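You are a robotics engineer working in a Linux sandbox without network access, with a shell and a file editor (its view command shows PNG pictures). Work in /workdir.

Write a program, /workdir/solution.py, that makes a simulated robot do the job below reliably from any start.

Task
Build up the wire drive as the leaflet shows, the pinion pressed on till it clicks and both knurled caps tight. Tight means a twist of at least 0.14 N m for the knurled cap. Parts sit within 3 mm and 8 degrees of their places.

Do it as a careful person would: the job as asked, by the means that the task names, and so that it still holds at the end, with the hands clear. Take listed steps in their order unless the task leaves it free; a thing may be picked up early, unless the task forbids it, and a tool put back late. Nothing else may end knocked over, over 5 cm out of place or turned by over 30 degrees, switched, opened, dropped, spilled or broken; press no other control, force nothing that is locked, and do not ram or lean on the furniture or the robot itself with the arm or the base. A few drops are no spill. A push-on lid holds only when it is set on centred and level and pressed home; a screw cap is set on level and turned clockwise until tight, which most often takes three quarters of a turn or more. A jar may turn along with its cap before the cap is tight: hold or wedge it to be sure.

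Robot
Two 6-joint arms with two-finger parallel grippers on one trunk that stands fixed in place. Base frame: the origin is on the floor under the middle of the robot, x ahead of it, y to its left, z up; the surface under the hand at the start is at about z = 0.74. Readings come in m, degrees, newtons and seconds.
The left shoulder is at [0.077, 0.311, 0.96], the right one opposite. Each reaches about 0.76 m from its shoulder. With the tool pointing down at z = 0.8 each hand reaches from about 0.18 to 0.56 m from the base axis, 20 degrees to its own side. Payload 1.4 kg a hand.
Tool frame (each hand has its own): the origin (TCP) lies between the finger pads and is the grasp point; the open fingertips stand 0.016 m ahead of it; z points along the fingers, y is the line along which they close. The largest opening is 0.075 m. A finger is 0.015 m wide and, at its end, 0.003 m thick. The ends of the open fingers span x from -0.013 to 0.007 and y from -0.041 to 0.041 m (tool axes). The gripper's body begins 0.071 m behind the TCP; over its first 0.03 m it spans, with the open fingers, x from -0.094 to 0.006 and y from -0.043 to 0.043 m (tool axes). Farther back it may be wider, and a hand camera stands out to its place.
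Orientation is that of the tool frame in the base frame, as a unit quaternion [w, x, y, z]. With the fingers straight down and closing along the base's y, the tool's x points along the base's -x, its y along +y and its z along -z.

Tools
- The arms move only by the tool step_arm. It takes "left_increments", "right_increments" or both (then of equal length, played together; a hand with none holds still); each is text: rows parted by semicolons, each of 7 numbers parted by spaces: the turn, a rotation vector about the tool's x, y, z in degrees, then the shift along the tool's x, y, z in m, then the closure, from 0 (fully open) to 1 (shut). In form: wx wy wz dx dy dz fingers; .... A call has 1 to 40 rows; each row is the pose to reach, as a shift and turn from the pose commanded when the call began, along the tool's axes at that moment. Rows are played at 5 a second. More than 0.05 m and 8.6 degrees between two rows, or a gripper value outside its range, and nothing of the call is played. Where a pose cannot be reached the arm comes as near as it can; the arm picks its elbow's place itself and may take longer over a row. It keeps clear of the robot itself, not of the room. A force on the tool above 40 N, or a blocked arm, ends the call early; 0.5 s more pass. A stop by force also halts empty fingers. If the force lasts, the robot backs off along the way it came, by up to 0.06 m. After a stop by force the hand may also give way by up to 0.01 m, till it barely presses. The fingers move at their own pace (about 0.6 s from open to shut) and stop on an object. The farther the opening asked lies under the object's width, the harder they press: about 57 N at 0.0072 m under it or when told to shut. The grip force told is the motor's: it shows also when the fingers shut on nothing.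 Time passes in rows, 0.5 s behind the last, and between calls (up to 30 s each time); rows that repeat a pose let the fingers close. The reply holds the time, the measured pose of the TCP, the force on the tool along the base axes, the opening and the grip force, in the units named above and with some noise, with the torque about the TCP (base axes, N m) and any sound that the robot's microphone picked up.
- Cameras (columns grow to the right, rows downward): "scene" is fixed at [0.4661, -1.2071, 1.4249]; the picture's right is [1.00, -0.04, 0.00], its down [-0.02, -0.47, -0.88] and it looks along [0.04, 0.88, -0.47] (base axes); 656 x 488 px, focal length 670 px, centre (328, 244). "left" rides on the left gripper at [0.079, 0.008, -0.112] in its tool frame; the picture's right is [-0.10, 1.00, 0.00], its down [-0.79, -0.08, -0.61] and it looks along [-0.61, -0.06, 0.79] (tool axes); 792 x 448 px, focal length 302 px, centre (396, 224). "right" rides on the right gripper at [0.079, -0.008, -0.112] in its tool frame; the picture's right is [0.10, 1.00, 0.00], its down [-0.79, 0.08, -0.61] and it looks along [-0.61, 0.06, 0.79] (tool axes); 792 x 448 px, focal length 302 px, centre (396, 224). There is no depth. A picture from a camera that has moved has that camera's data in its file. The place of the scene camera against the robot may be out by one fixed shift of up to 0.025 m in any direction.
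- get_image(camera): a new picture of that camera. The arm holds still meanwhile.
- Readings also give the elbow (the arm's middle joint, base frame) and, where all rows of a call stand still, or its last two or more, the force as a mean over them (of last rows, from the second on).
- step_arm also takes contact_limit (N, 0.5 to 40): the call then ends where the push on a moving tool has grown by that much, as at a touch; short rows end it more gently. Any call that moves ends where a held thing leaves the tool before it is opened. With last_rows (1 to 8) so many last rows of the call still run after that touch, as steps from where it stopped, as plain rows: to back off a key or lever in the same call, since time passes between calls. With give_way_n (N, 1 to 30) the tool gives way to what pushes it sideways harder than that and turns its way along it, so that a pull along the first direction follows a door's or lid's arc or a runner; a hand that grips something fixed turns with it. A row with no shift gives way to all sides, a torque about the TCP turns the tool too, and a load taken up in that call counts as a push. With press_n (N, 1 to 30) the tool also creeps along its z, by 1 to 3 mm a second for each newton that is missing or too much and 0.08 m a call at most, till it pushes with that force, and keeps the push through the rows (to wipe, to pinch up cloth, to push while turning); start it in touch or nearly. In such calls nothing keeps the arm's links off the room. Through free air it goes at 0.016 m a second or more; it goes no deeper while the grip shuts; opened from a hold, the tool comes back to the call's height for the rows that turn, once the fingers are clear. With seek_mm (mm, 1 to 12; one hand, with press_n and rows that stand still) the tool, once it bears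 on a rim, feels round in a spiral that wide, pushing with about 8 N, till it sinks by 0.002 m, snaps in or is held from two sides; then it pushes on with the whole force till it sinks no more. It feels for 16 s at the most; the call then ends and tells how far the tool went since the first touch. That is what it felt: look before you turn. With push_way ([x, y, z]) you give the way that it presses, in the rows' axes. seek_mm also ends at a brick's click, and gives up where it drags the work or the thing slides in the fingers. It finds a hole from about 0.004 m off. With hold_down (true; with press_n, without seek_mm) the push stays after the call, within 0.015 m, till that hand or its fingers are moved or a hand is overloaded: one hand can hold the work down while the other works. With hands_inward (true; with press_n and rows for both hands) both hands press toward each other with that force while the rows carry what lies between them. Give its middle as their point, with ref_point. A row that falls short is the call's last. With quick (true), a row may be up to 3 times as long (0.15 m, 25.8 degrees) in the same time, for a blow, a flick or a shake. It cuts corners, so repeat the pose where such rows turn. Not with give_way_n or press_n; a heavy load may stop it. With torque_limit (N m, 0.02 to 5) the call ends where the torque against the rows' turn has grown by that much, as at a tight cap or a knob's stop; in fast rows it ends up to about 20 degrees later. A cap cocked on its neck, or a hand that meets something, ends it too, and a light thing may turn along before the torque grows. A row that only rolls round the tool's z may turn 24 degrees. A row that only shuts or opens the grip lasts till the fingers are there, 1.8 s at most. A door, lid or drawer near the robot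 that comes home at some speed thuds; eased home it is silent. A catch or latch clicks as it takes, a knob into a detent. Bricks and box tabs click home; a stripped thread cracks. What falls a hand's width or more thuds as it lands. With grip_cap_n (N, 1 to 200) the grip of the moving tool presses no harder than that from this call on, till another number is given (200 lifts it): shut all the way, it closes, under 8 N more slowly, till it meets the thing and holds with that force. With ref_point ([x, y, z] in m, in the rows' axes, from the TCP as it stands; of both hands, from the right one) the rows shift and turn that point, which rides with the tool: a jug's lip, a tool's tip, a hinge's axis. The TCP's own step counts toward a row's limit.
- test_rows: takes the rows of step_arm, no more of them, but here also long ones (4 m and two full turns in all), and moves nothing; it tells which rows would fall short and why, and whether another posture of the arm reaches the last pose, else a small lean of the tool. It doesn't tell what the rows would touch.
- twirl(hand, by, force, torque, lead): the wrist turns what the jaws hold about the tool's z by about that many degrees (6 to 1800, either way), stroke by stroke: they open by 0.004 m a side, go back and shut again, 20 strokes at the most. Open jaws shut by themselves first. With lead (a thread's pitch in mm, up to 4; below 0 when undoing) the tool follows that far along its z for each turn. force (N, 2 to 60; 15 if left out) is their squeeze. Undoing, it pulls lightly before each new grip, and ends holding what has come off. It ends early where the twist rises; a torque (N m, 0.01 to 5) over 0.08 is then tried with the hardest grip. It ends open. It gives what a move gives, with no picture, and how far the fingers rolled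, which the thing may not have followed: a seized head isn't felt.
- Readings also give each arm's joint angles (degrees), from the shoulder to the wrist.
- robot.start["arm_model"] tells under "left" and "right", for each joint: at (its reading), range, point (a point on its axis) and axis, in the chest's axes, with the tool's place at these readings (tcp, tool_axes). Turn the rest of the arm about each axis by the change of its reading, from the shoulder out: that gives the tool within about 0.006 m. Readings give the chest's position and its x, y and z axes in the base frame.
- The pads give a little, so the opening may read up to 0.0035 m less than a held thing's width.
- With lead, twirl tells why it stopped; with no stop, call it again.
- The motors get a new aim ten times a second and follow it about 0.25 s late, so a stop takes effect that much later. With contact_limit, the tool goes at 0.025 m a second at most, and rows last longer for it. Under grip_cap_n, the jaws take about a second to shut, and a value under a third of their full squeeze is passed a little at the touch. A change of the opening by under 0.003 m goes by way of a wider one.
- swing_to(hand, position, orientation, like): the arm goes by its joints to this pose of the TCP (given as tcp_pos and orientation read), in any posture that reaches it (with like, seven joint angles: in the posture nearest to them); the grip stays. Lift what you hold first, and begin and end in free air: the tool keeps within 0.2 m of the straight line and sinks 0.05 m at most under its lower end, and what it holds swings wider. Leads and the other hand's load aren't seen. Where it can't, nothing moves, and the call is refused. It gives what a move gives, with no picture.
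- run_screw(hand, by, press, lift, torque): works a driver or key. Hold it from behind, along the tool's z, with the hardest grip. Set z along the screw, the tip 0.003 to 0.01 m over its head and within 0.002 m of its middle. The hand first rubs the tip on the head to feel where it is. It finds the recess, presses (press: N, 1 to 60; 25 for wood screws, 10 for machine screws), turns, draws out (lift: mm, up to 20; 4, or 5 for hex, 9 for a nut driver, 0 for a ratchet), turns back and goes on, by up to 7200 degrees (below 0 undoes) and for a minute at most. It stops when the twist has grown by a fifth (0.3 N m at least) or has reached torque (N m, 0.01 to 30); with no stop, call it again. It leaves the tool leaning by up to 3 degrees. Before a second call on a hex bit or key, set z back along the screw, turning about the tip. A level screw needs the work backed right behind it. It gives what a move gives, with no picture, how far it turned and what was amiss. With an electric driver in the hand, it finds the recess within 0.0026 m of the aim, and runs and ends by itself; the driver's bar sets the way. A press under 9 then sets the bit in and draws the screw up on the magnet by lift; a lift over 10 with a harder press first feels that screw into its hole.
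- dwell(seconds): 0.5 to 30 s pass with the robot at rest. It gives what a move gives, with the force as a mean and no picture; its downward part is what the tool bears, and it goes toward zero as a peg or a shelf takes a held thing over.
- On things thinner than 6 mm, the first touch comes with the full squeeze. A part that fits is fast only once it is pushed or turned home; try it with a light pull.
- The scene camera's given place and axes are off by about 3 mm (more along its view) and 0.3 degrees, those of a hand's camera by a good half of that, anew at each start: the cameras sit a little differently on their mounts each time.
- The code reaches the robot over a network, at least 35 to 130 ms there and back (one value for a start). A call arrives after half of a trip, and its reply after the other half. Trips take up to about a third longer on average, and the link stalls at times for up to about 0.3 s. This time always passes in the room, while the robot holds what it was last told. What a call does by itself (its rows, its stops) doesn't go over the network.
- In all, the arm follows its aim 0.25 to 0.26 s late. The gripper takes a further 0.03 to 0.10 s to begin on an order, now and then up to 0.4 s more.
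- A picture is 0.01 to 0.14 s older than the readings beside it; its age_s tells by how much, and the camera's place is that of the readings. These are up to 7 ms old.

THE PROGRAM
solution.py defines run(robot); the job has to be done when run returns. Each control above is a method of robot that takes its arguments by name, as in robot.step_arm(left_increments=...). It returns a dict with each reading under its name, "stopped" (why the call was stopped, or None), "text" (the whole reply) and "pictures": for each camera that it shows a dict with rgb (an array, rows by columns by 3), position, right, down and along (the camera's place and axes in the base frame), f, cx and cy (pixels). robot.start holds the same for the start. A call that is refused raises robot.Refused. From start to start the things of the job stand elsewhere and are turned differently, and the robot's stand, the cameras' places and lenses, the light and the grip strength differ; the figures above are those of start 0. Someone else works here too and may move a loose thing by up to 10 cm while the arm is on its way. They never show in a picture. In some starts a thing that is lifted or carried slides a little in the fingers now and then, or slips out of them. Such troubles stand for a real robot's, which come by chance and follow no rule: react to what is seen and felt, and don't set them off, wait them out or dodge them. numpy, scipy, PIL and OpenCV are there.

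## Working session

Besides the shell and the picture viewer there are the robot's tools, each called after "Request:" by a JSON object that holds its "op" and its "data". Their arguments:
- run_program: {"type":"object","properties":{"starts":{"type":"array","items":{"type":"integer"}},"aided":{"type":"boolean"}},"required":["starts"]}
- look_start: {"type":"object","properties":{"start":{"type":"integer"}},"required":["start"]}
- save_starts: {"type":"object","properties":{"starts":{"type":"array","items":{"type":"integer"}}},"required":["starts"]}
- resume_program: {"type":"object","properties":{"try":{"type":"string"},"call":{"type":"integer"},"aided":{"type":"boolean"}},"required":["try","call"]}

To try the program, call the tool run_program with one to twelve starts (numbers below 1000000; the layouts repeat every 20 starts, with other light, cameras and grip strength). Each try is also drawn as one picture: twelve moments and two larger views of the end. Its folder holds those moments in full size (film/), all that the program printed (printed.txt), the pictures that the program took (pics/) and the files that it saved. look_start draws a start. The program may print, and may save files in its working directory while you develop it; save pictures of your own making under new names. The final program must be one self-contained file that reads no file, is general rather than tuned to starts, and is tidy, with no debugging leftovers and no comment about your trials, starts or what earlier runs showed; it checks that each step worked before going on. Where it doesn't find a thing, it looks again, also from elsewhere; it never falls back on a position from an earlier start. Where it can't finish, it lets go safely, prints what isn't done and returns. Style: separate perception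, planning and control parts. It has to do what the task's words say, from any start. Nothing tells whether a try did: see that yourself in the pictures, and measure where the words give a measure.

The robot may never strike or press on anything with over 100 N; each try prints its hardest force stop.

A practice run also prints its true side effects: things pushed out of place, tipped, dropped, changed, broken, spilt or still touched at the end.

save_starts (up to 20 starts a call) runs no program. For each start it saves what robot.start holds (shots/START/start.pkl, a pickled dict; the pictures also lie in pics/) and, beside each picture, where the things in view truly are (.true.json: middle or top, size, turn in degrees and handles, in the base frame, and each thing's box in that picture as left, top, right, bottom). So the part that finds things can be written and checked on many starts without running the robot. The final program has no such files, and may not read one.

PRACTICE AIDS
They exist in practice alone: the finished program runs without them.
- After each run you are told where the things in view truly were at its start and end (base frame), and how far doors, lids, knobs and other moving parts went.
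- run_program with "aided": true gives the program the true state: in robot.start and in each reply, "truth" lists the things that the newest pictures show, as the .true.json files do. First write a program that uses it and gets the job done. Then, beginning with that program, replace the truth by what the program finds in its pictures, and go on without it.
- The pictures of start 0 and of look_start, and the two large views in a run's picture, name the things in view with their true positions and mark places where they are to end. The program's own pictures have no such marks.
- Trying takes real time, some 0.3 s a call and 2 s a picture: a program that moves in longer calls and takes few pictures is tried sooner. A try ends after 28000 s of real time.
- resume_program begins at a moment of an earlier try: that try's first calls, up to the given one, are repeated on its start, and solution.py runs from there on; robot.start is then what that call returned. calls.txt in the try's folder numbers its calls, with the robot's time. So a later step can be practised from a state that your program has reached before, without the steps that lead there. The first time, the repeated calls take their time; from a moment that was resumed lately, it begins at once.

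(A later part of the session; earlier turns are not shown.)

```bash
cd /workdir; cat src/c_models.py src/d_fit.py
```

```text
# ----------------------------------------------------------------------------
# Models of the housing, the hand and the parts. The housing's origin lies on
# its plate between the two studs, x to the back and y to the inlet; a part's
# origin lies under its bore or body, with the axes that it has when fitted.
# ----------------------------------------------------------------------------

PLATE_HEIGHT = 70.8 * MM
HOLDER_HEIGHT = 18 * MM
FULL_OPENING = 75 * MM


def housing_shape():
    front, back, half, thickness, corner = -37.6, 72.7, 107.7, 10.0, 7
    shape = Shape().mass((front, back), (-half, half), (0, -thickness))
    for start, end, outward in (((front, corner - half), (front, half - corner), (-1, 0)),
                                ((back, corner - half), (back, half - corner), (1, 0)),
                                ((front + corner, -half), (back - corner, -half), (0, -1)),
                                ((front + corner, half), (back - corner, half), (0, 1))):
        shape.line((*start, -0.3), (*end, -0.3), (*outward, 1), Shape.OUTLINE, 0.3)
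        shape.line((*start, -thickness), (*end, -thickness), (*outward, -1), Shape.OUTLINE, 0.3)
    shape.slot((15.4, 22.2), (-7.2, 7.2), 0).slot((15.5, 22.1), (84.8, 99.2), 0)
    shape.pin(-14, 0, 3.9, 0, 14.9, 2.8, foot=Shape.NOOK)
    for side in (1, -1):
        shape.pin(0, side * 32, 4.9, 0, 23.9, 2.8, foot=Shape.NOOK).pin(0, side * 32, 4, 23.9, 29.7, 2.8, foot=None)
        shape.pin(-10, side * 68, 8, 0, 15, foot=Shape.NOOK, head=None)
        shape.pin(-10, side * 68, 4, 15, 35.6, 2.8, foot=Shape.NOOK)
        shape.pin(52, side * 13, 3.9, 0, 30.6, 2.8, foot=Shape.NOOK)
        shape.mass((front, back), (side * 102, side * 108), (-71, -thickness))
        shape.mass((front, back), (side * 108, side * 128), (-71, -63))
    shape.rod((18.8, -57, 16.7), (18.8, -123.7, 16.7), 2.5, 0.3).mass((8, 30), (-102, -82), (0, 26))
    return shape.mass((-38, 45), (-28, 28), (-62, -thickness)).mass((45, 125), (-27, 27), (-68, -12)).done()


def finger_shape(side):
    """One finger, its inner face at y = 0. A section: z, back and front x, inner y, thickness there."""
    sections = ((15.5, -6.6, 5.3, 0, 3, 3), (-12.4, -29.6, 6.3, 0.6, 5, 7.1),
                (-36, -51, 7, 2.2, 8, 16.2), (-57, -75, 7, 2.2, 22, 27))
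    rings = [np.array([(back, side * inner, z), (front, side * inner, z),
                       (back, side * thin, z), (front, side * thick, z)])
             for z, back, front, inner, thin, thick in sections]
    shape = Shape()
    for low, high in zip(rings, rings[1:]):
        shape.solid(np.vstack([low, high]))
        if high[0, 2] > -40:
            shape.line(low[3], high[3], (1, side, 0.3), Shape.OUTLINE)
        if high[0, 2] > -20:
            shape.line(low[0], high[0], (-1, -side, 0.5), Shape.OUTLINE)
            shape.line(low[0], low[1], (0, -side, 1), Shape.OUTLINE).line(low[1], low[3], (1, 0, 1), Shape.OUTLINE)
    return shape.mass((-94, 7), (0, side * 27), (-57, -68)).done()


HOUSING = housing_shape()
FINGERS = {side: finger_shape(side) for side in (1, -1)}
PALM = Shape().mass((-94, 7), (-55, 55), (-100, -61)).done()
WRIST = Shape().pin(-44, 0, 36, -205, -100, head=None, foot=None, sides=False).mass(
    (68, 108), (-24, 24), (-140, -100)).mass((-10, 80), (-18, 18), (-140, -118)).done()
HOLDER = Shape().mass((-17, 17), (-20, 20), (-18, 0)).done()


def fingers_at(tool, opening):
    return [(shape, tool @ pose((0, side * opening / 2, 0))) for side, shape in FINGERS.items()]


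def hand_at(tool, opening):
    return fingers_at(tool, opening) + [(PALM, tool), (WRIST, tool)]


def finger_pair(opening):
    """The outlines of both fingers as one shape, in the tool's frame."""
    shape = Shape().mass((-94, 7), (-55, 55), (-100, -57))
    for side, finger in FINGERS.items():
        shape.rows += [rows + np.r_[0, side * opening / 2, np.zeros(10), 1] for rows in finger.rows]
    return shape.done()


def pressure_arm_shape(side):
    def joined(middle):
        return abs(middle[1] - side * 26) < 0.5 or abs(middle[1]) < 6 or middle[0] < -16

    def on_seam(middle):
        return abs(middle[2] - 21) < 0.1

    x, y = -17.6, side * 19.4
    shape = Shape().pin(0, 0, 8.2, 0, 33, 0.3).ring((0, 0, 33), 4.5, Shape.PAINT)
    shape.pin(x, y, 6.7, 0, 9.2, head=None).pin(x, y, 15, 9.2, 20.7, 0.3)
    shape.pin(x, y, 7.4, 20.7, 33, foot=Shape.NOOK, head=None).ring((x, y, 33), 3.7, Shape.PAINT)
    shape.prism([(a, side * b) for a, b in ((6.3, 5), (1.6, 26), (-19.3, 26), (-18.7, 12.6), (-6.5, 5.2))],
                22.2, 33, creases=True, bare=joined)
    shape.prism([(a, side * b) for a, b in ((1.6, 26), (-19.3, 26), (-12, 49.8), (-0.4, 49.8))],
                22.2, 33, creases=True, bare=lambda middle: abs(middle[1] - side * 26) < 0.5)
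    shape.box((-12, -0.4), sorted((side * 45.7, side * 66.5)), (0, 21), creases=True, bare=on_seam)
    prong = ((66.5, 21), (66.5, 33), (61, 33), (59.1, 30.2), (59.1, 21))
    return shape.block([(a, side * b, z) for a in (-12, -0.4) for b, z in prong], creases=True, bare=on_seam).done()


def guide_shape(half):
    return Shape().box((-6, 6), (-half, half), (0, 24.5), 1.4).done()


class Hold:
    """A way to grip a part (mm): the point between the jaws, the jaws' yaws in the part's frame
    (None: any), the width gripped, the lowest height of the fingertips, and how far the
    jaws may open beyond the width."""

    def __init__(self, x, y, yaws, width, floor, play=16, cost=0.0):
        self.middle, self.yaws, self.cost = np.array([x, y]) * MM, yaws, cost
        self.width, self.floor, self.play = width * MM, floor * MM, play * MM


class Kind:
    """A kind of part. `spots` tells what shows at some points on and around it, `entry` how far
    over its seat it is clear of its pin or slot, and `rest` how far over the bench it stands."""

    def __init__(self, name, shape, spots, holds, entry, is_round=False, rest=0.0):
        self.name, self.shape, self.holds, self.is_round = name, shape, holds, is_round
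        self.spots = {stuff: np.array(points) * MM for stuff, points in spots.items()}
        self.entry, self.rest = entry * MM, rest
        self.height = shape.corners[:, 2].max()

    def apart(self, first, second):
        return np.linalg.norm(apply(first, self.shape.middle) - apply(second, self.shape.middle))


def circle(radius, z, count=8):
    return [(x, y, z) for x, y, _ in Shape.spokes(UP, count) * radius]


def pressure_arm(name, side):
    steel = [(0, 7, 33), (-6, 12, 33), (-4, 20, 33), (-12, 26, 33), (-4, 30, 33), (-10, 35, 33), (-6, 46, 33),
             (-6, 63, 33), (-27, 19, 21), (-24, 27, 21), (-24, 11, 21), (0, -6, 33)]
    around = [(15, 0), (0, -15), (-16, -8), (-40, 19), (-34, 36), (-20, 50), (-6, 74), (8, 56), (9, 35), (12, 18)]
    spots = {"steel": [(x, side * y, z) for x, y, z in steel], "bench": [(x, side * y, 0) for x, y in around]}
    holds = [Hold(-3, side * 21.6, [0], 59.7, 23.5, 3.5, 6),
             Hold(-11, side * 19.4, [side * -78, side * 102], 27.5, 23.5),
             Hold(-8.5, side * 9.4, [side * 42, side * -138], 41.8, 23.5, 12, 3)]
    return Kind(name, pressure_arm_shape(side), spots, holds, 31)


def guide(name, half, stuff):
    spots = {stuff: [(x, y, z) for x in (-3, 3) for y in (-7, 0, 7) for z in (8, 22)],
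             "wood": [(x, y, 0) for x, y in ((-12, 0), (12, 0), (0, -17), (0, 17))]}
    holds = [Hold(0, 0, [0, 180], 2 * half, 12), Hold(0, 0, [90, -90], 12, 12)]
    return Kind(name, guide_shape(half), spots, holds, 8, rest=HOLDER_HEIGHT)


PINION = Kind("pinion", Shape().pin(0, 0, 12.8, 0, 9.5).pin(0, 0, 8.7, 9.5, 21, 1.5, foot=Shape.NOOK).done(),
              {"steel": circle(4, 21, 4) + circle(10, 9.5), "bench": circle(19, 0)},
              [Hold(0, 0, None, 17.4, 11.5)], 15, True)
GEAR = Kind("drive gear", Shape().pin(0, 0, 21, 0, 9.3).pin(0, 0, 8.9, 9.3, 22, 0.9, foot=Shape.NOOK)
            .ring((0, 0, 22), 4.9, Shape.PAINT).done(), {"cream": circle(16, 9.3, 12), "bench": circle(27, 0)},
            [Hold(0, 0, None, 17.8, 11.5)], 30, True)
ROLL = Kind("feed roll", Shape().pin(0, 0, 18.5, 0, 12, 1.4).ring((0, 0, 12), 12.9, Shape.PAINT)
            .ring((0, 0, 12), 16, Shape.PAINT).done(), {"orange": circle(14.5, 12, 12), "bench": circle(25, 0)},
            [Hold(0, 0, None, 37, 2.5, 14)], 20, True)
CAP = Kind("knurled cap", Shape().pin(0, 0, 13, 0, 17, 1.8).done(),
           {"black": circle(9, 15, 6) + circle(9, 4, 6), "bench": circle(19, 0)}, [Hold(0, 0, None, 26, 4)], 8, True)
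BLUE_GUIDE, BRASS_GUIDE = guide("blue wire guide", 10, "blue"), guide("brass wire guide", 11, "brass")
INLET_ARM, OUTLET_ARM = pressure_arm("inlet pressure arm", 1), pressure_arm("outlet pressure arm", -1)
TENSIONER = Kind("tensioner", Shape().pin(0, 0, 8, 0, 22, 0.5).ring((0, 0, 22), 4.5, Shape.PAINT)
                 .rod((8, 0, 11), (64, 0, 11), 3.1, foot=None, head=None).rod((64, 0, 11), (97, 0, 11), 11, 2).done(),
                 {"red": [(x, y, 13) for x in (84, 92) for y in (-5, 5)],
                  "steel": [(x, 0, 11) for x in (-4, 4, 16, 28, 40, 52)],
                  "bench": [(x, y, 0) for x, y in ((-15, 0), (20, -11), (20, 11), (45, -11), (45, 11), (105, 0))]},
                 [Hold(34, 0, [0, 180], 6.2, 4), Hold(0, 0, range(-60, 61, 10), 16, 8, cost=6)], 21)

# The leaflet's steps: a kind of part, and where its origin sits on the housing (mm).
STEPS = [(PINION, (-14, 0, 0)), (GEAR, (0, 32, 0)), (GEAR, (0, -32, 0)), (ROLL, (0, 32, 10)), (ROLL, (0, -32, 10)),
         (BLUE_GUIDE, (18.8, 92, 0)), (BRASS_GUIDE, (18.8, 0, 0)), (CAP, (0, 32, 22)), (CAP, (0, -32, 22)),
         (INLET_ARM, (52, 13, 0)), (OUTLET_ARM, (52, -13, 0)), (TENSIONER, (-10, 68, 15)), (TENSIONER, (-10, -68, 15))]


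# ----------------------------------------------------------------------------
# Perception: fitting a shape's edges to pictures
# ----------------------------------------------------------------------------

class View:
    """A picture with its camera's pose, and the shapes that may hide things in it:
    each given with its pose and a margin."""

    def __init__(self, picture, camera, screens=()):
        self.rgb = np.asarray(picture["rgb"])
        self.image = cv2.GaussianBlur(self.rgb.astype(np.float32), (0, 0), 0.6)
        self.focal = picture["f"]
        self.centre = np.array([picture["cx"], picture["cy"]]) - 0.5
        self.camera, self.screens = camera, list(screens)

    def project(self, points):
        local = apply(inverse(self.camera), points)
        return self.centre + self.focal * local[..., :2] / np.maximum(local[..., 2:], 1e-3)

    def rays(self, pixels):
        flat = (np.asarray(pixels, float) - self.centre) / self.focal
        return np.concatenate([flat, np.ones_like(flat[..., :1])], axis=-1) @ self.camera[:3, :3].T

    def on_level(self, pixels, height):
        rays, eye = self.rays(pixels), self.camera[:3, 3]
        return eye + rays * (height - eye[2]) / np.minimum(rays[..., 2:], -1e-3)

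    def shows(self, points, border=4):
        """Which points lie within the picture and behind none of its screens."""
        pixels = self.project(points)
        seen = np.all((pixels > border) & (pixels < np.array(self.rgb.shape[1::-1]) - 1 - border), axis=1)
        seen &= apply(inverse(self.camera), points)[:, 2] > 0.02
        for shape, frame, margin in self.screens:
            back = inverse(frame)
            seen[seen] = ~shape.hides(apply(back, self.camera[:3, 3]), apply(back, points[seen]), margin)
        return seen

    def colours(self, pixels):
        grid = np.asarray(pixels, np.float32)
        return cv2.remap(self.image, grid[..., 0], grid[..., 1], cv2.INTER_LINEAR, borderMode=cv2.BORDER_REPLICATE)


class EdgeProbe:
    """The visible edge samples of a shape in one view, and the picture's edges across each."""

    STEP = 0.5
    FAINT, STRONG = 2.0, 9.0

    def __init__(self, view, shape, frame):
        self.view = view
        eye = apply(inverse(frame), view.camera[:3, 3])
        points, seen = shape.edges(eye)
        seen[seen] = view.shows(apply(frame, points[seen]))
        seen[seen] = ~shape.hides(eye, points[seen], owner=shape.owner[seen])
        self.index, self.points = np.flatnonzero(seen), points[seen]
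        self.pixels = view.project(apply(frame, self.points))
        along = view.project(apply(frame, self.points + shape.tangents[seen] * 0.2 * MM)) - self.pixels
        self.weight = np.minimum(1.0, np.linalg.norm(along, axis=1) * shape.SPACING / 0.2 / 2.5)
        self.along = unit(along)
        self.normal = self.along @ np.array([[0.0, 1.0], [-1.0, 0.0]])

    def search(self, reach):
        """Notes each sample's colour steps, with their strength, within so many pixels."""
        across = np.arange(-reach - 1, reach + 1.01, self.STEP)
        line = self.pixels[:, None] + across[None, :, None] * self.normal[:, None]
        colours = sum(self.view.colours(line + k * self.along[:, None]) for k in (-1, 0, 1)) / 3
        slope = np.linalg.norm(colours[:, 2:] - colours[:, :-2], axis=2) / (2 * self.STEP)
        before, here, after = slope[:, :-2], slope[:, 1:-1], slope[:, 2:]
        peak = (here >= before) & (here > after) & (here > self.FAINT)
        bend = np.minimum(before - 2 * here + after, -1e-6)
        self.offsets = across[2:-2] + self.STEP * np.clip(0.5 * (before - after) / bend, -1, 1)
        rival = cv2.dilate(here, np.ones((1, 13), np.uint8))
        self.strength = peak * np.minimum(1.0, here / self.STRONG) * here / np.maximum(rival, 1e-6)

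    def match(self, frame, blur):
        """Each sample's miss, in pixels, to its likeliest edge, and that edge's weight."""
        moved = np.sum((self.view.project(apply(frame, self.points)) - self.pixels) * self.normal, axis=1)
        misses = self.offsets - moved[:, None]
        weights = self.strength / (1 + (misses / blur) ** 2) ** 2
        rows, best = np.arange(len(misses)), weights.argmax(1)
        return misses[rows, best], weights[rows, best] * self.weight

    def jacobian(self, frame):
        relative = inverse(self.view.camera) @ frame
        local = apply(relative, self.points)
        pull = np.c_[self.normal, -np.sum(self.normal * local[:, :2], axis=1) / local[:, 2]]
        pull = (pull * self.view.focal / local[:, 2:]) @ relative[:3, :3]
        return np.c_[pull, np.cross(self.points, pull)]

    def best_shifts(self, reach, count, slack=1):
        """The shifts in the picture, within so many pixels, that lay the samples best on edges."""
        margin = reach + slack + 2
        low = np.floor(self.pixels.min(0)).astype(int) - margin
        size = np.ceil(self.pixels.max(0)).astype(int) + margin + 1 - low
        patch = self.view.colours(np.dstack(np.meshgrid(np.arange(size[0]), np.arange(size[1]))) + low)
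        right, down = (cv2.Sobel(patch, cv2.CV_32F, *order, scale=0.125) for order in ((1, 0), (0, 1)))
        sectors = np.round(np.arctan2(self.normal[:, 1], self.normal[:, 0]) * 8 / np.pi).astype(int) % 8
        score = np.zeros((2 * reach + 1, 2 * reach + 1), np.float32)
        for sector in np.unique(sectors):
            cos, sin = float(np.cos(sector * np.pi / 8)), float(np.sin(sector * np.pi / 8))
            crossing = np.linalg.norm(cos * right + sin * down, axis=2)
            running = np.linalg.norm(cos * down - sin * right, axis=2)
            edge = np.clip(crossing - 1.5 * running - 1.0, 0, self.STRONG) / self.STRONG
            edge = cv2.dilate(edge, np.ones((2 * slack + 1, 2 * slack + 1), np.uint8))
            chosen = sectors == sector
            for (x, y), weight in zip(np.round(self.pixels[chosen]).astype(int) - low, self.weight[chosen]):
                score += float(weight) * edge[y - reach:y + reach + 1, x - reach:x + reach + 1]
        score = cv2.GaussianBlur(score, (0, 0), 1.0) / self.weight.sum()
        rows, columns = np.nonzero(score >= cv2.dilate(score, np.ones((7, 7), np.uint8)))
        order = np.argsort(-score[rows, columns])[:count]
        return [(score[rows[i], columns[i]], np.array([columns[i], rows[i]]) - reach) for i in order]


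class Fit:
    """A fitted pose with its covariance, the share of the visible edges that the pictures
    bear out, and how many samples were visible."""

    def __init__(self, frame, covariance, score=0.0, count=0.0):
        self.frame, self.covariance, self.score, self.count = frame, covariance, score, count


def fit_shape(views, shape, prior, covariance, first=None, blurs=(3.0, 1.5, 0.8)):
    """The pose that lays the shape's edges on those of the views, within the prior's covariance."""
    edge_noise = 1.0
    stiffness = np.linalg.inv(covariance)
    frame = prior if first is None else first
    for blur in blurs:
        probes = [EdgeProbe(view, shape, frame) for view in views]
        probes = [probe for probe in probes if len(probe.points) > 3]
        if not probes:
            return Fit(prior, covariance)
        for probe in probes:
            probe.search(round(2 * blur + 3))
        for _ in range(4):
            information, pull = stiffness.copy(), stiffness @ step_between(frame, prior)
            for probe in probes:
                misses, weights = probe.match(frame, blur)
                jacobian = probe.jacobian(frame)
                information += (jacobian.T * weights) @ jacobian / edge_noise ** 2
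                pull += (jacobian.T * weights) @ misses / edge_noise ** 2
            frame = nudged(frame, np.linalg.solve(information, pull))
    count = sum(probe.weight.sum() for probe in probes)
    score = sum(probe.match(frame, 1.5)[1].sum() for probe in probes) / count
    return Fit(frame, np.linalg.inv(information), score, count)


def search_shape(view, shape, priors, covariance, reach, keep=4, slack=1):
    """Like fit_shape, for priors that may be off by so many pixels: tries the best few matches."""
    trials = []
    for prior in priors:
        probe = EdgeProbe(view, shape, prior)
        if len(probe.points) > 8:
            trials += [(score, shift, prior, probe) for score, shift in probe.best_shifts(reach, keep, slack)]
    best = Fit(priors[0], covariance)
    for _, shift, prior, probe in sorted(trials, key=lambda trial: -trial[0])[:keep]:
        jacobian = probe.jacobian(prior)
        step = np.linalg.solve(jacobian.T @ jacobian / len(jacobian) + 0.05 * np.linalg.inv(covariance),
                               jacobian.T @ (probe.normal @ shift) / len(jacobian))
        fit = fit_shape([view], shape, prior, covariance, nudged(prior, step), (slack + 2.0, 2.5, 1.5, 0.8))
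        if fit.count > 0.5 * probe.weight.sum() and fit.score > best.score:
            best = fit
    return best
```

```bash
cd /workdir; cat src/e_find.py src/f_chain.py
```

```text
# ----------------------------------------------------------------------------
# Perception: finding the housing, and finding parts on the bench by their colours
# ----------------------------------------------------------------------------

WORK_AREA = np.array([(0.24, -0.60), (0.84, 0.54)])
NOMINAL_BENCH = 0.74

# Each stuff's brightness, red over green and green over blue, as logarithms
# against those of the bench, and how much they vary.
STUFFS = {
    "bench": ((-0.1, 0.0, 0.0), (0.35, 0.045, 0.045)),
    "steel": ((0.28, 0.15, 0.14), (0.28, 0.05, 0.045)),
    "cream": ((0.44, 0.20, 0.25), (0.22, 0.05, 0.05)),
    "black": ((-0.65, 0.17, 0.16), (0.28, 0.07, 0.07)),
    "orange": ((0.14, 0.60, 0.48), (0.28, 0.17, 0.2)),
    "red": ((0.0, 1.0, 0.19), (0.4, 0.3, 0.09)),
    "brass": ((-0.05, 0.38, 0.85), (0.4, 0.1, 0.17)),
    "wood": ((0.0, 0.41, 0.44), (0.28, 0.055, 0.07)),
    "blue": ((0.0, -0.27, -0.38), (0.35, 0.12, 0.11)),
}
GROUNDS = ("bench", "wood")


def grid(area, step, height):
    xs, ys = (np.arange(low, high, step) for low, high in np.transpose(area))
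    return np.c_[np.stack(np.meshgrid(xs, ys), axis=-1).reshape(-1, 2), np.full(len(xs) * len(ys), height)]


def find_housing(view):
    priors = [level_pose((x, y, NOMINAL_BENCH + PLATE_HEIGHT), yaw)
              for x in (0.44, 0.52, 0.60) for y in (-0.13, -0.04, 0.05) for yaw in (-14, 0, 14)]
    return search_shape(view, HOUSING, priors, spread((40, 40, 10), (3, 3, 10)), 45, 6, 3)


class Palette:
    """How likely each pixel of a view shows each stuff."""

    def __init__(self, view, bench):
        self.view, self.bench = view, bench
        logs = np.log(view.image + 8) @ np.float32([[1 / 3, 1, 0], [1 / 3, -1, 1], [1 / 3, 0, -1]])
        ground = grid(WORK_AREA, 0.01, bench)
        columns, rows = view.project(ground[view.shows(ground)]).astype(int).T
        samples = logs[rows, columns] if len(rows) > 30 else logs.reshape(-1, 3)
        blueness = -samples[:, 1] - samples[:, 2]
        logs -= np.median(samples[blueness > np.percentile(blueness, 80) - 0.12], axis=0)
        likes = {stuff: np.exp(-0.5 * np.sum(((logs - np.float32(mean)) / np.float32(deviation)) ** 2, axis=2))
                 for stuff, (mean, deviation) in STUFFS.items()}
        total = sum(likes.values()) + 0.004
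        self.shares = {stuff: like / total for stuff, like in likes.items()}

    def share(self, stuff, points):
        pixels = np.round(self.view.project(points)).astype(int)
        inside = np.all((pixels >= 0) & (pixels < self.shares[stuff].shape[::-1]), axis=-1)
        return self.shares[stuff][pixels[..., 1] * inside, pixels[..., 0] * inside] * inside

    def likeness(self, kind, origins, rotation):
        """How well the colours bear out a part of this kind at each origin, from 0 to 1."""
        score = np.ones(len(origins))
        for stuff, spots in kind.spots.items():
            hopeful = score > 0.3
            points = origins[hopeful, None] + spots @ rotation.T
            share = self.share(stuff, points)
            if stuff in GROUNDS:
                share = 0.17 + 0.83 * np.maximum(share, self.share(stuff, points + UP * kind.height))
            score[hopeful] *= 0.1 + 0.9 * share.mean(1)
        return score

    def guesses(self, kind, area, count):
        """The likeliest upright poses within an area, no two of them alike."""
        stuff, spots = next(iter(kind.spots.items()))
        anchors = grid(area, 2.5 * MM, self.bench + kind.rest + spots[0, 2])
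        anchors = anchors[self.share(stuff, anchors) > 0.4]
        anchors = anchors[self.view.shows(anchors) & (np.linalg.norm(anchors - self.view.camera[:3, 3], axis=1) < 0.52)]
        trials = []
        for yaw in [0] if kind.is_round else range(0, 360, 6):
            origins = anchors - turn_z(yaw) @ spots[0]
            middles = origins + turn_z(yaw) @ kind.shape.middle
            trials.append(np.c_[self.likeness(kind, origins, turn_z(yaw)), np.full(len(origins), yaw), origins, middles])
        trials, chosen = np.vstack(trials), []
        while len(chosen) < count and np.any(trials[:, 0] > 0.3):
            best = trials[trials[:, 0].argmax()]
            chosen.append(level_pose(best[2:5], best[1]))
            trials = trials[np.linalg.norm(trials[:, 5:] - best[5:], axis=1) > 20 * MM]
        return chosen


class Sighting:
    """A part seen upright on the bench; the score joins its colours' and its edges'."""

    def __init__(self, palette, kind, fit):
        self.kind, self.frame = kind, fit.frame
        self.colour = palette.likeness(kind, fit.frame[None, :3, 3], fit.frame[:3, :3])[0]
        self.score = self.colour * fit.score
        self.distance = np.linalg.norm(palette.view.camera[:3, 3] - fit.frame[:3, 3])


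def sight_parts(palette, kind, area=WORK_AREA, count=5):
    doubt = spread((4, 4, 1), (0.5, 0.5, 5))
    return [Sighting(palette, kind, search_shape(palette.view, kind.shape, [guess], doubt, 4, 2))
            for guess in palette.guesses(kind, area, count)]


# ----------------------------------------------------------------------------
# The arms' kinematics, and their calibration against the housing.
# Joint angles are in radians here.
# ----------------------------------------------------------------------------

def tool_rotation(yaw, tilt, lean=0.0):
    """Fingers down, then tilted so that they point ahead, leaned sideways, and turned to the yaw."""
    return turn_z(yaw) @ turn((np.radians(lean), 0, 0)) @ turn((0, -np.radians(tilt), 0)) @ np.diag([-1.0, 1.0, -1.0])


class Chain:
    """One arm's joints. Every method takes one posture or an array of them."""

    USED = [0, 1, 3, 4, 5, 6]
    ELBOW = 2

    def __init__(self, start, side):
        model = start["arm_model"][side]
        chest = pose(start["chest position"], Rotation.from_matrix(np.transpose(start["chest axes"])).as_matrix())
        self.rest = np.radians(model["at"])[self.USED]
        self.low, self.high = np.radians(model["range"])[self.USED].T
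        self.axes = unit(np.array(model["axis"])[self.USED]) @ chest[:3, :3].T
        self.points = apply(chest, model["point"])[self.USED]
        self.end = chest @ pose(model["tcp"], Rotation.from_matrix(np.transpose(model["tool_axes"])).as_matrix())
        self.twists = np.zeros((6, 4, 4))
        self.twists[:, :3, :3] = np.cross(np.eye(3)[None], self.axes[:, None])
        self.twists[:, :3, 3] = -np.cross(self.axes, self.points)
        self.shoulder = self.points[0]

    def forward(self, angles):
        """The tool's pose, and each joint's axis and a point on it."""
        change = (np.asarray(angles) - self.rest)[..., None, None]
        moves = np.eye(4) + np.sin(change) * self.twists + (1 - np.cos(change)) * (self.twists @ self.twists)
        for joint in range(1, 6):
            moves[..., joint, :, :] = moves[..., joint - 1, :, :] @ moves[..., joint, :, :]
        axes = (moves[..., :3, :3] @ self.axes[..., None])[..., 0]
        points = (moves[..., :3, :3] @ self.points[..., None])[..., 0] + moves[..., :3, 3]
        return moves[..., 5, :, :] @ self.end, axes, points

    def tool(self, angles):
        return self.forward(angles)[0]

    def solve(self, targets, guess=None):
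        """The postures for an array of tool poses, and which of them were reached."""
        targets, lever = np.asarray(targets), 0.2
        if guess is None:
            offset = targets[:, :2, 3] - self.shoulder[:2]
            bearing = np.arctan2(offset[:, 1], offset[:, 0])
            heading = np.arctan2(-targets[:, 0, 1], targets[:, 1, 1])
            guess = np.tile(np.radians([0.0, 45, 70, 55, 90, 0]), (len(targets), 1))
            guess[:, 0], guess[:, 5] = bearing, np.radians(wrap(np.degrees(bearing - heading)))
        angles = np.broadcast_to(guess, (len(targets), 6)).copy()
        for _ in range(25):
            tools, axes, points = self.forward(angles)
            twist = Rotation.from_matrix(targets[:, :3, :3] @ tools[:, :3, :3].transpose(0, 2, 1)).as_rotvec()
            miss = np.c_[targets[:, :3, 3] - tools[:, :3, 3], lever * twist]
            if np.abs(miss).max() < 1e-6:
                break
            rates = np.concatenate([np.cross(axes, tools[:, None, :3, 3] - points), lever * axes], axis=2)
            step = np.linalg.solve(rates @ rates.transpose(0, 2, 1) + 2e-5 * np.eye(6), rates @ miss[..., None])[..., 0]
            angles += step / np.maximum(1.0, np.abs(step).max(1, keepdims=True) / 0.35)
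            angles[:, self.ELBOW] = np.maximum(angles[:, self.ELBOW], np.radians(24))
        return angles, np.abs(miss).max(1) < 1e-4

    def room(self, angles):
        """How many degrees a posture keeps from the joints' limits and from a straight elbow."""
        limits = np.minimum(angles - self.low, self.high - angles).min(-1)
        return np.minimum(np.degrees(limits), np.degrees(angles[..., self.ELBOW]) - 30)

    def loads(self, angles):
        """The joints' torques under the arm's own weight, in N m."""
        tool, axes, points = self.forward(angles)
        centres = np.array([(points[1] + points[2]) / 2, (points[2] + points[3]) / 2, (points[3] + points[4]) / 2,
                            points[5], points[5] + 0.06 * tool[:3, 2]])
        weights = np.outer([1.4, 1.0, 0.45, 0.4, 0.6], -9.81 * UP)
        return np.array([np.cross(centres - points[j], weights)[max(j - 1, 0):].sum(0) @ axes[j] for j in range(6)])


class Calibration:
    """Estimates the housing's pose together with how each arm differs from its readings: an offset
    and a sag under load for each joint, and a shift of the tool."""

    MEAN = np.r_[np.zeros(6), np.radians([0, 0, 0.1, 0.05, 0.25, 0]), np.zeros(3)]
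    DEVIATION = np.r_[np.radians([1.5, 1.5, 1.5, 2.5, 2.5, 3]), np.radians([1e-3, 0.06, 0.15, 0.2, 0.2, 1e-3]),
                      np.full(3, 2 * MM)]
    PLAY = spread(0.6, 0.18)

    def __init__(self, chains):
        self.chains, self.sightings = chains, []
        self.columns = {side: np.arange(15) + 15 * i for i, side in enumerate(chains)}
        self.errors = np.tile(self.MEAN, 2)
        self.housing = None
        self.covariance = np.diag(np.r_[np.tile(self.DEVIATION, 2), np.ones(6)] ** 2)

    def offsets(self, side, loads):
        errors = self.errors[self.columns[side]]
        return errors[:6] + errors[6:12] * loads

    def shift(self, side):
        return pose(self.errors[self.columns[side]][12:])

    def tool(self, side, angles, loads=None):
        """The tool's true pose at these readings, and how it changes with the errors."""
        loads = self.chains[side].loads(angles) if loads is None else loads
        tool, axes, points = self.chains[side].forward(angles + self.offsets(side, loads))
        tool = tool @ self.shift(side)
        joints = np.vstack([(np.cross(axes, tool[:3, 3] - points) @ tool[:3, :3]).T, (axes @ tool[:3, :3]).T])
        rates = np.zeros((6, 36))
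        rates[:, self.columns[side]] = np.hstack([joints, joints * loads, np.eye(6, 3)])
        return tool, rates

    def readings_for(self, side, tools, guess=None):
        """The joint readings at which the tool truly stands at these poses, and which can be reached."""
        chain = self.chains[side]
        angles, reached = chain.solve(np.asarray(tools) @ inverse(self.shift(side)), guess)
        last = angles[-1] - self.offsets(side, chain.loads(angles[-1]))
        return angles - self.offsets(side, chain.loads(last)), reached

    def doubt(self, side, angles, frame):
        """The covariance of a pose that is fixed to the housing, as seen from the tool."""
        tool, rates = self.tool(side, angles)
        rates = carrier(inverse(tool) @ frame) @ rates
        if self.housing is not None:
            rates[:, 30:] = -carrier(inverse(self.housing) @ frame)
        return rates @ self.covariance @ rates.T + carried(self.PLAY, inverse(tool) @ frame)

    def add(self, side, angles, seen, covariance):
        """Takes in the housing's pose as seen in the tool's frame."""
        weight = np.linalg.inv(4 * covariance + carried(self.PLAY, seen))
        self.sightings.append((side, angles, self.chains[side].loads(angles), seen, weight))
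        if self.housing is None:
            self.housing = self.tool(side, angles)[0] @ seen
        stiffness = np.r_[np.tile(self.DEVIATION, 2), 1, 1, 1, np.radians([0.05, 0.05]), 1] ** -2
        for _ in range(3 if len(self.sightings) < 8 else 1):
            information = np.diag(stiffness)
            tilt = np.cross(UP, self.housing[2, :3])
            pull = stiffness * np.r_[np.tile(self.MEAN, 2) - self.errors, 0, 0, 0, tilt[:2], 0]
            for hand, posture, loads, sight, weight in self.sightings:
                tool, rates = self.tool(hand, posture, loads)
                rates = carrier(sight) @ rates
                rates[:, 30:] = -np.eye(6)
                information += rates.T @ weight @ rates
                pull -= rates.T @ weight @ step_between(self.housing, tool @ sight)
            self.covariance = np.linalg.inv(information)
            step = self.covariance @ pull
            self.errors, self.housing = self.errors + step[:30], nudged(self.housing, step[30:])

    def bench(self):
        return self.housing[2, 3] - PLATE_HEIGHT
```

```bash
cd /workdir; cat src/g_plan.py src/h_hand.py
```

```text
# ----------------------------------------------------------------------------
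# Planning: grips that suit both ends of a part's way, and paths around things.
# Obstacles are lists of (shape, pose).
# ----------------------------------------------------------------------------

FINGERTIP = 15.5 * MM
FINGERTIP_FRONT = 5.3 * MM
TILTS = (8, 14, 20, 25, 30, 35, 40, 44)


class Grip:
    """A hold with the hand's yaw and tilt, and the tool's pose in the part's frame."""

    def __init__(self, hold, yaw, tilt):
        self.hold, self.yaw, self.tilt = hold, yaw, tilt
        rotation = tool_rotation(yaw, tilt)
        anchor = np.array([min(tilt / 20, 2) * MM, 0, FINGERTIP])
        height = hold.floor + (FINGERTIP_FRONT - anchor[0]) * np.sin(np.radians(tilt))
        self.tool = pose(np.r_[hold.middle, height] - rotation @ anchor, rotation)
        self.opening = min(hold.width + hold.play, FULL_OPENING)


def backed_off(tool, distance):
    """The tool drawn back, half along the vertical and half along its fingers."""
    return shifted(tool, distance * unit(UP - tool[:3, 2]))


class Planner:
    def __init__(self, calibration):
        self.calibration = calibration

    def postures(self, side, tools):
        """The postures for these tool poses, and the room each leaves: below 0 if out of reach."""
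        angles, reached = self.calibration.readings_for(side, tools)
        return angles, np.where(reached, self.calibration.chains[side].room(angles), -99.0)

    def strain(self, side, tools, rise):
        """What it costs to work at each pose and to rise from it; infinite if out of reach."""
        tools = np.asarray(tools)
        angles, room = self.postures(side, tools)
        room = np.minimum(room, self.postures(side, tools + pose(UP * rise) - np.eye(4))[1])
        return np.where(room < 0, np.inf, 0.4 * np.maximum(15 - room, 0) + 0.05 * np.abs(np.degrees(angles[:, 5])))

    def crowding(self, tool, opening, obstacles):
        """What it costs to come so near to things; infinite if the hand would touch one."""
        body = [(PALM, tool), (WRIST, tool)]
        lowest = min(apply(tool, shape.corners)[:, 2].min() for shape, _ in body) - self.calibration.bench()
        free = min(lowest, clearance(body, obstacles)) - 3 * MM
        if free > 0:
            free = min(free, *(clearance(fingers_at(backed_off(tool, back), opening), obstacles) for back in (0, 0.015)))
        return np.inf if free < 0.8 * MM else 3.0 * max(4.5 - free / MM, 0)

    def best_end(self, side, kind, frame, grips, rise, obstacles, limit=np.inf):
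        """The best of these grips for a part at one pose, and its cost."""
        strains = self.strain(side, [frame @ grip.tool for grip in grips], rise)
        best, least = None, limit
        for index in np.argsort(strains):
            if strains[index] >= least:
                break
            cost = strains[index] + self.crowding(frame @ grips[index].tool, grips[index].opening, obstacles)
            if cost < least:
                best, least = grips[index], cost
        return best, least

    def transfer(self, kind, source, target, rise, obstacles, sides=("left", "right")):
        """The cheapest way for one hand to take a part from one pose to another, or None."""
        best, least = None, np.inf
        for tilt, side, hold in itertools.product(TILTS, sides, kind.holds):
            grips = [Grip(hold, yaw, tilt) for yaw in hold.yaws or range(-150, 151, 10)]
            cost = hold.cost + 0.25 * tilt + max(tilt - 35, 0)
            for group in [grips] if hold.yaws is None else [[grip] for grip in grips]:
                if cost >= least or not np.isfinite(self.strain(side, [target @ g.tool for g in group], rise)).any():
                    continue
                taking, first = self.best_end(side, kind, source, group, 15 * MM, obstacles, least - cost)
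                if taking:
                    setting, second = self.best_end(side, kind, target, group, rise, obstacles, least - cost - first)
                    if setting:
                        best, least = Transfer(side, taking, setting, target, cost + first + second), cost + first + second
        return best

    def lifted(self, side, tool, height):
        """The tool at this height at least, drawn toward the shoulder if its reach calls for it."""
        inward = unit((self.calibration.chains[side].shoulder - tool[:3, 3]) * (1, 1, 0))
        options = [shifted(tool, UP * max(height - tool[2, 3], 0) + inward * pull) for pull in np.arange(0, 0.15, 0.01)]
        return options[np.argmax(self.postures(side, options)[1] >= 0)]

    def route(self, side, angles, goal, bodies, obstacles):
        """Postures that lead to the goal without coming near the obstacles, or None.
        `bodies` gives the hand and what it holds for a pose of the tool."""
        def free(tool):
            lowest = min(apply(frame, shape.corners)[:, 2].min() for shape, frame in bodies(tool))
            return min(lowest - self.calibration.bench(), clearance(bodies(tool), obstacles, 14 * MM))

        start = self.calibration.tool(side, angles)[0]
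        ends = [(end[:3, 3], free(end) - 1 * MM) for end in (start, goal)]
        for height in self.calibration.bench() + np.array([0, 0.10, 0.14, 0.18, 0.22, 0.26]):
            corners = [self.lifted(side, end, height) for end in (start, goal) if end[2, 3] < height - 5 * MM]
            postures, room = self.postures(side, corners + [goal])
            if room[-1] < -5:
                return None
            for first, second in zip(np.vstack([angles, postures]), postures):
                steps = np.linspace(first, second, 2 + int(np.degrees(np.abs(second - first).max()) / 2.5))
                tools = (self.calibration.tool(side, step)[0] for step in steps[1:])
                if any(free(tool) < min(12 * MM, *(gap + 0.1 * np.linalg.norm(tool[:3, 3] - at) for at, gap in ends))
                       for tool in tools):
                    break
            else:
                return postures
        return None


class Transfer:
    def __init__(self, side, taking, setting, target, cost):
        self.side, self.taking, self.setting, self.target, self.cost = side, taking, setting, target, cost


# ----------------------------------------------------------------------------
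# Control: one arm with its gripper and camera. Its poses are calibrated ones.
# ----------------------------------------------------------------------------

class Trouble(Exception):
    """A step did not go as planned."""


def camera_pose(picture):
    axes = np.transpose([picture["right"], picture["down"], picture["along"]])
    return pose(picture["position"], Rotation.from_matrix(axes).as_matrix())


class Hand:
    ROW_TURN, MOST_ROWS = 7.5, 40

    def __init__(self, robot, side, calibration):
        self.robot, self.side, self.calibration = robot, side, calibration
        self.chain = calibration.chains[side]
        self.sign = 1 if side == "left" else -1
        self.opening, self.load, self.held = FULL_OPENING, None, None
        self.note(robot.start)
        picture = robot.start["pictures"][side]
        self.stated_mount = self.mount = inverse(self.reading) @ camera_pose(picture)
        self.find_fingers(picture)

    def note(self, reply):
        w, x, y, z = reply[self.side + "_orientation"]
        self.angles = np.radians(reply[self.side + "_joint angles"])[Chain.USED]
        self.note_pose(pose(reply[self.side + "_tcp_pos"], Rotation.from_quat([x, y, z, w]).as_matrix()))
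        self.gap, self.force = reply[self.side + "_finger_gap"], np.array(reply[self.side + "_force"])
        self.torque = np.array(reply[self.side + "_wrist_torque"])
        self.stopped, self.text = reply["stopped"], reply["text"]

    def note_pose(self, reading):
        self.reading = reading
        self.angles = self.chain.solve([reading], self.angles)[0][0]

    @property
    def tool(self):
        return self.calibration.tool(self.side, self.angles)[0]

    def find_fingers(self, picture):
        """Corrects the camera's place on the gripper by where the fingers show in its picture."""
        doubt = carried(spread(1.5, 0.05), inverse(self.stated_mount))
        fit = search_shape(View(picture, self.stated_mount), finger_pair(self.gap), [np.eye(4)], doubt, 10, 3, 2)
        if fit.score > 0.7:
            self.mount = inverse(fit.frame) @ self.stated_mount
        return fit.score > 0.7

    def photograph(self):
        picture = self.robot.get_image(camera=self.side)["pictures"][self.side]
        self.note_pose(camera_pose(picture) @ inverse(self.stated_mount))
        return picture

    def view_of(self, picture, things=()):
        """The picture just taken, with the hand and these (shape, pose) as its screens."""
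        tool = self.tool
        screens = fingers_at(tool, self.gap) + [(PALM, tool)] + list(things)
        return View(picture, tool @ self.mount, [(shape, frame, 1.2 * MM) for shape, frame in screens])

    def bodies(self, tool):
        held = [(self.load.kind.shape, tool @ self.held)] if self.load else []
        return hand_at(tool, max(self.gap, self.opening)) + held

    def play(self, readings, **options):
        """Sends the arm through these poses of its readings, one a row. The rows are steps
        from where the arm is, so whatever it lags behind its command is made up for."""
        origin, closure = self.reading, np.clip(1 - self.opening / FULL_OPENING, 0, 1)
        for first in range(0, len(readings), self.MOST_ROWS):
            batch = readings[first:first + self.MOST_ROWS]
            steps = [step_between(origin, reading) for reading in batch]
            rows = ";".join(" ".join(f"{v:.5f}" for v in (*np.degrees(s[3:]), *s[:3], closure)) for s in steps)
            self.note(self.robot.step_arm(**{self.side + "_increments": rows}, **options))
            origin = batch[-1]
            log('   ', self.side[0], 'rows', len(batch), options or '', 'miss', mm(self.reading[:3, 3] - origin[:3, 3]), 'F', self.force, 'T', self.torque, 'gap %.1f' % (self.gap * 1e3), self.stopped or '', extra(self.text)) #D
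            if self.stopped:
                break
        return not self.stopped

    def follow(self, postures, pace=35 * MM, rest=0, **options):
        """Moves along straight lines in joint space, `pace` a row at most, easing in and out."""
        corners = np.vstack([self.angles, postures])
        fine = np.vstack([np.linspace(a, b, 20, endpoint=False) for a, b in zip(corners, corners[1:])] + [corners[-1]])
        tools = self.chain.tool(fine)
        moves = np.array([distance_between(a, b) for a, b in zip(tools, tools[1:])])
        progress = np.r_[0, np.cumsum(np.maximum(moves[:, 0] / pace, moves[:, 1] / self.ROW_TURN))]
        count = max(1, int(np.ceil(progress[-1])))
        lengths = np.ones(count) if count < 3 else np.r_[0.4, np.ones(count - 1), 0.45, 0.15]
        marks = np.cumsum(lengths) / lengths.sum() * progress[-1]
        rows = self.chain.tool(np.transpose([np.interp(marks, progress, joint) for joint in fine.T]))
        return self.play(list(rows) + [rows[-1]] * rest, **options)

    def line(self, *targets, pace=10 * MM, turn_pace=6.0, rest=0, **options):
        """Moves the tool along straight lines through the targets."""
        tools = [self.tool]
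        for target in targets:
            start = tools[-1]
            length, angle = distance_between(start, target)
            count = max(1, int(np.ceil(max(length / pace, angle / turn_pace))))
            tools += [blend(start, target, (k + 1) / count) for k in range(count)]
        postures, reached = self.calibration.readings_for(self.side, tools[1:], self.angles)
        if not reached.all():
            raise Trouble("a pose is out of reach")
        rows = list(self.chain.tool(postures))
        return self.play(rows + [rows[-1]] * rest, **options)

    def settle(self, target, tolerance=0.8 * MM, tries=3):
        for _ in range(tries):
            length, angle = distance_between(self.tool, target)
            if length < tolerance and angle < 0.8:
                break
            self.line(target)

    def set_opening(self, opening, **options):
        self.opening = opening
        self.play([self.reading], **options)
```

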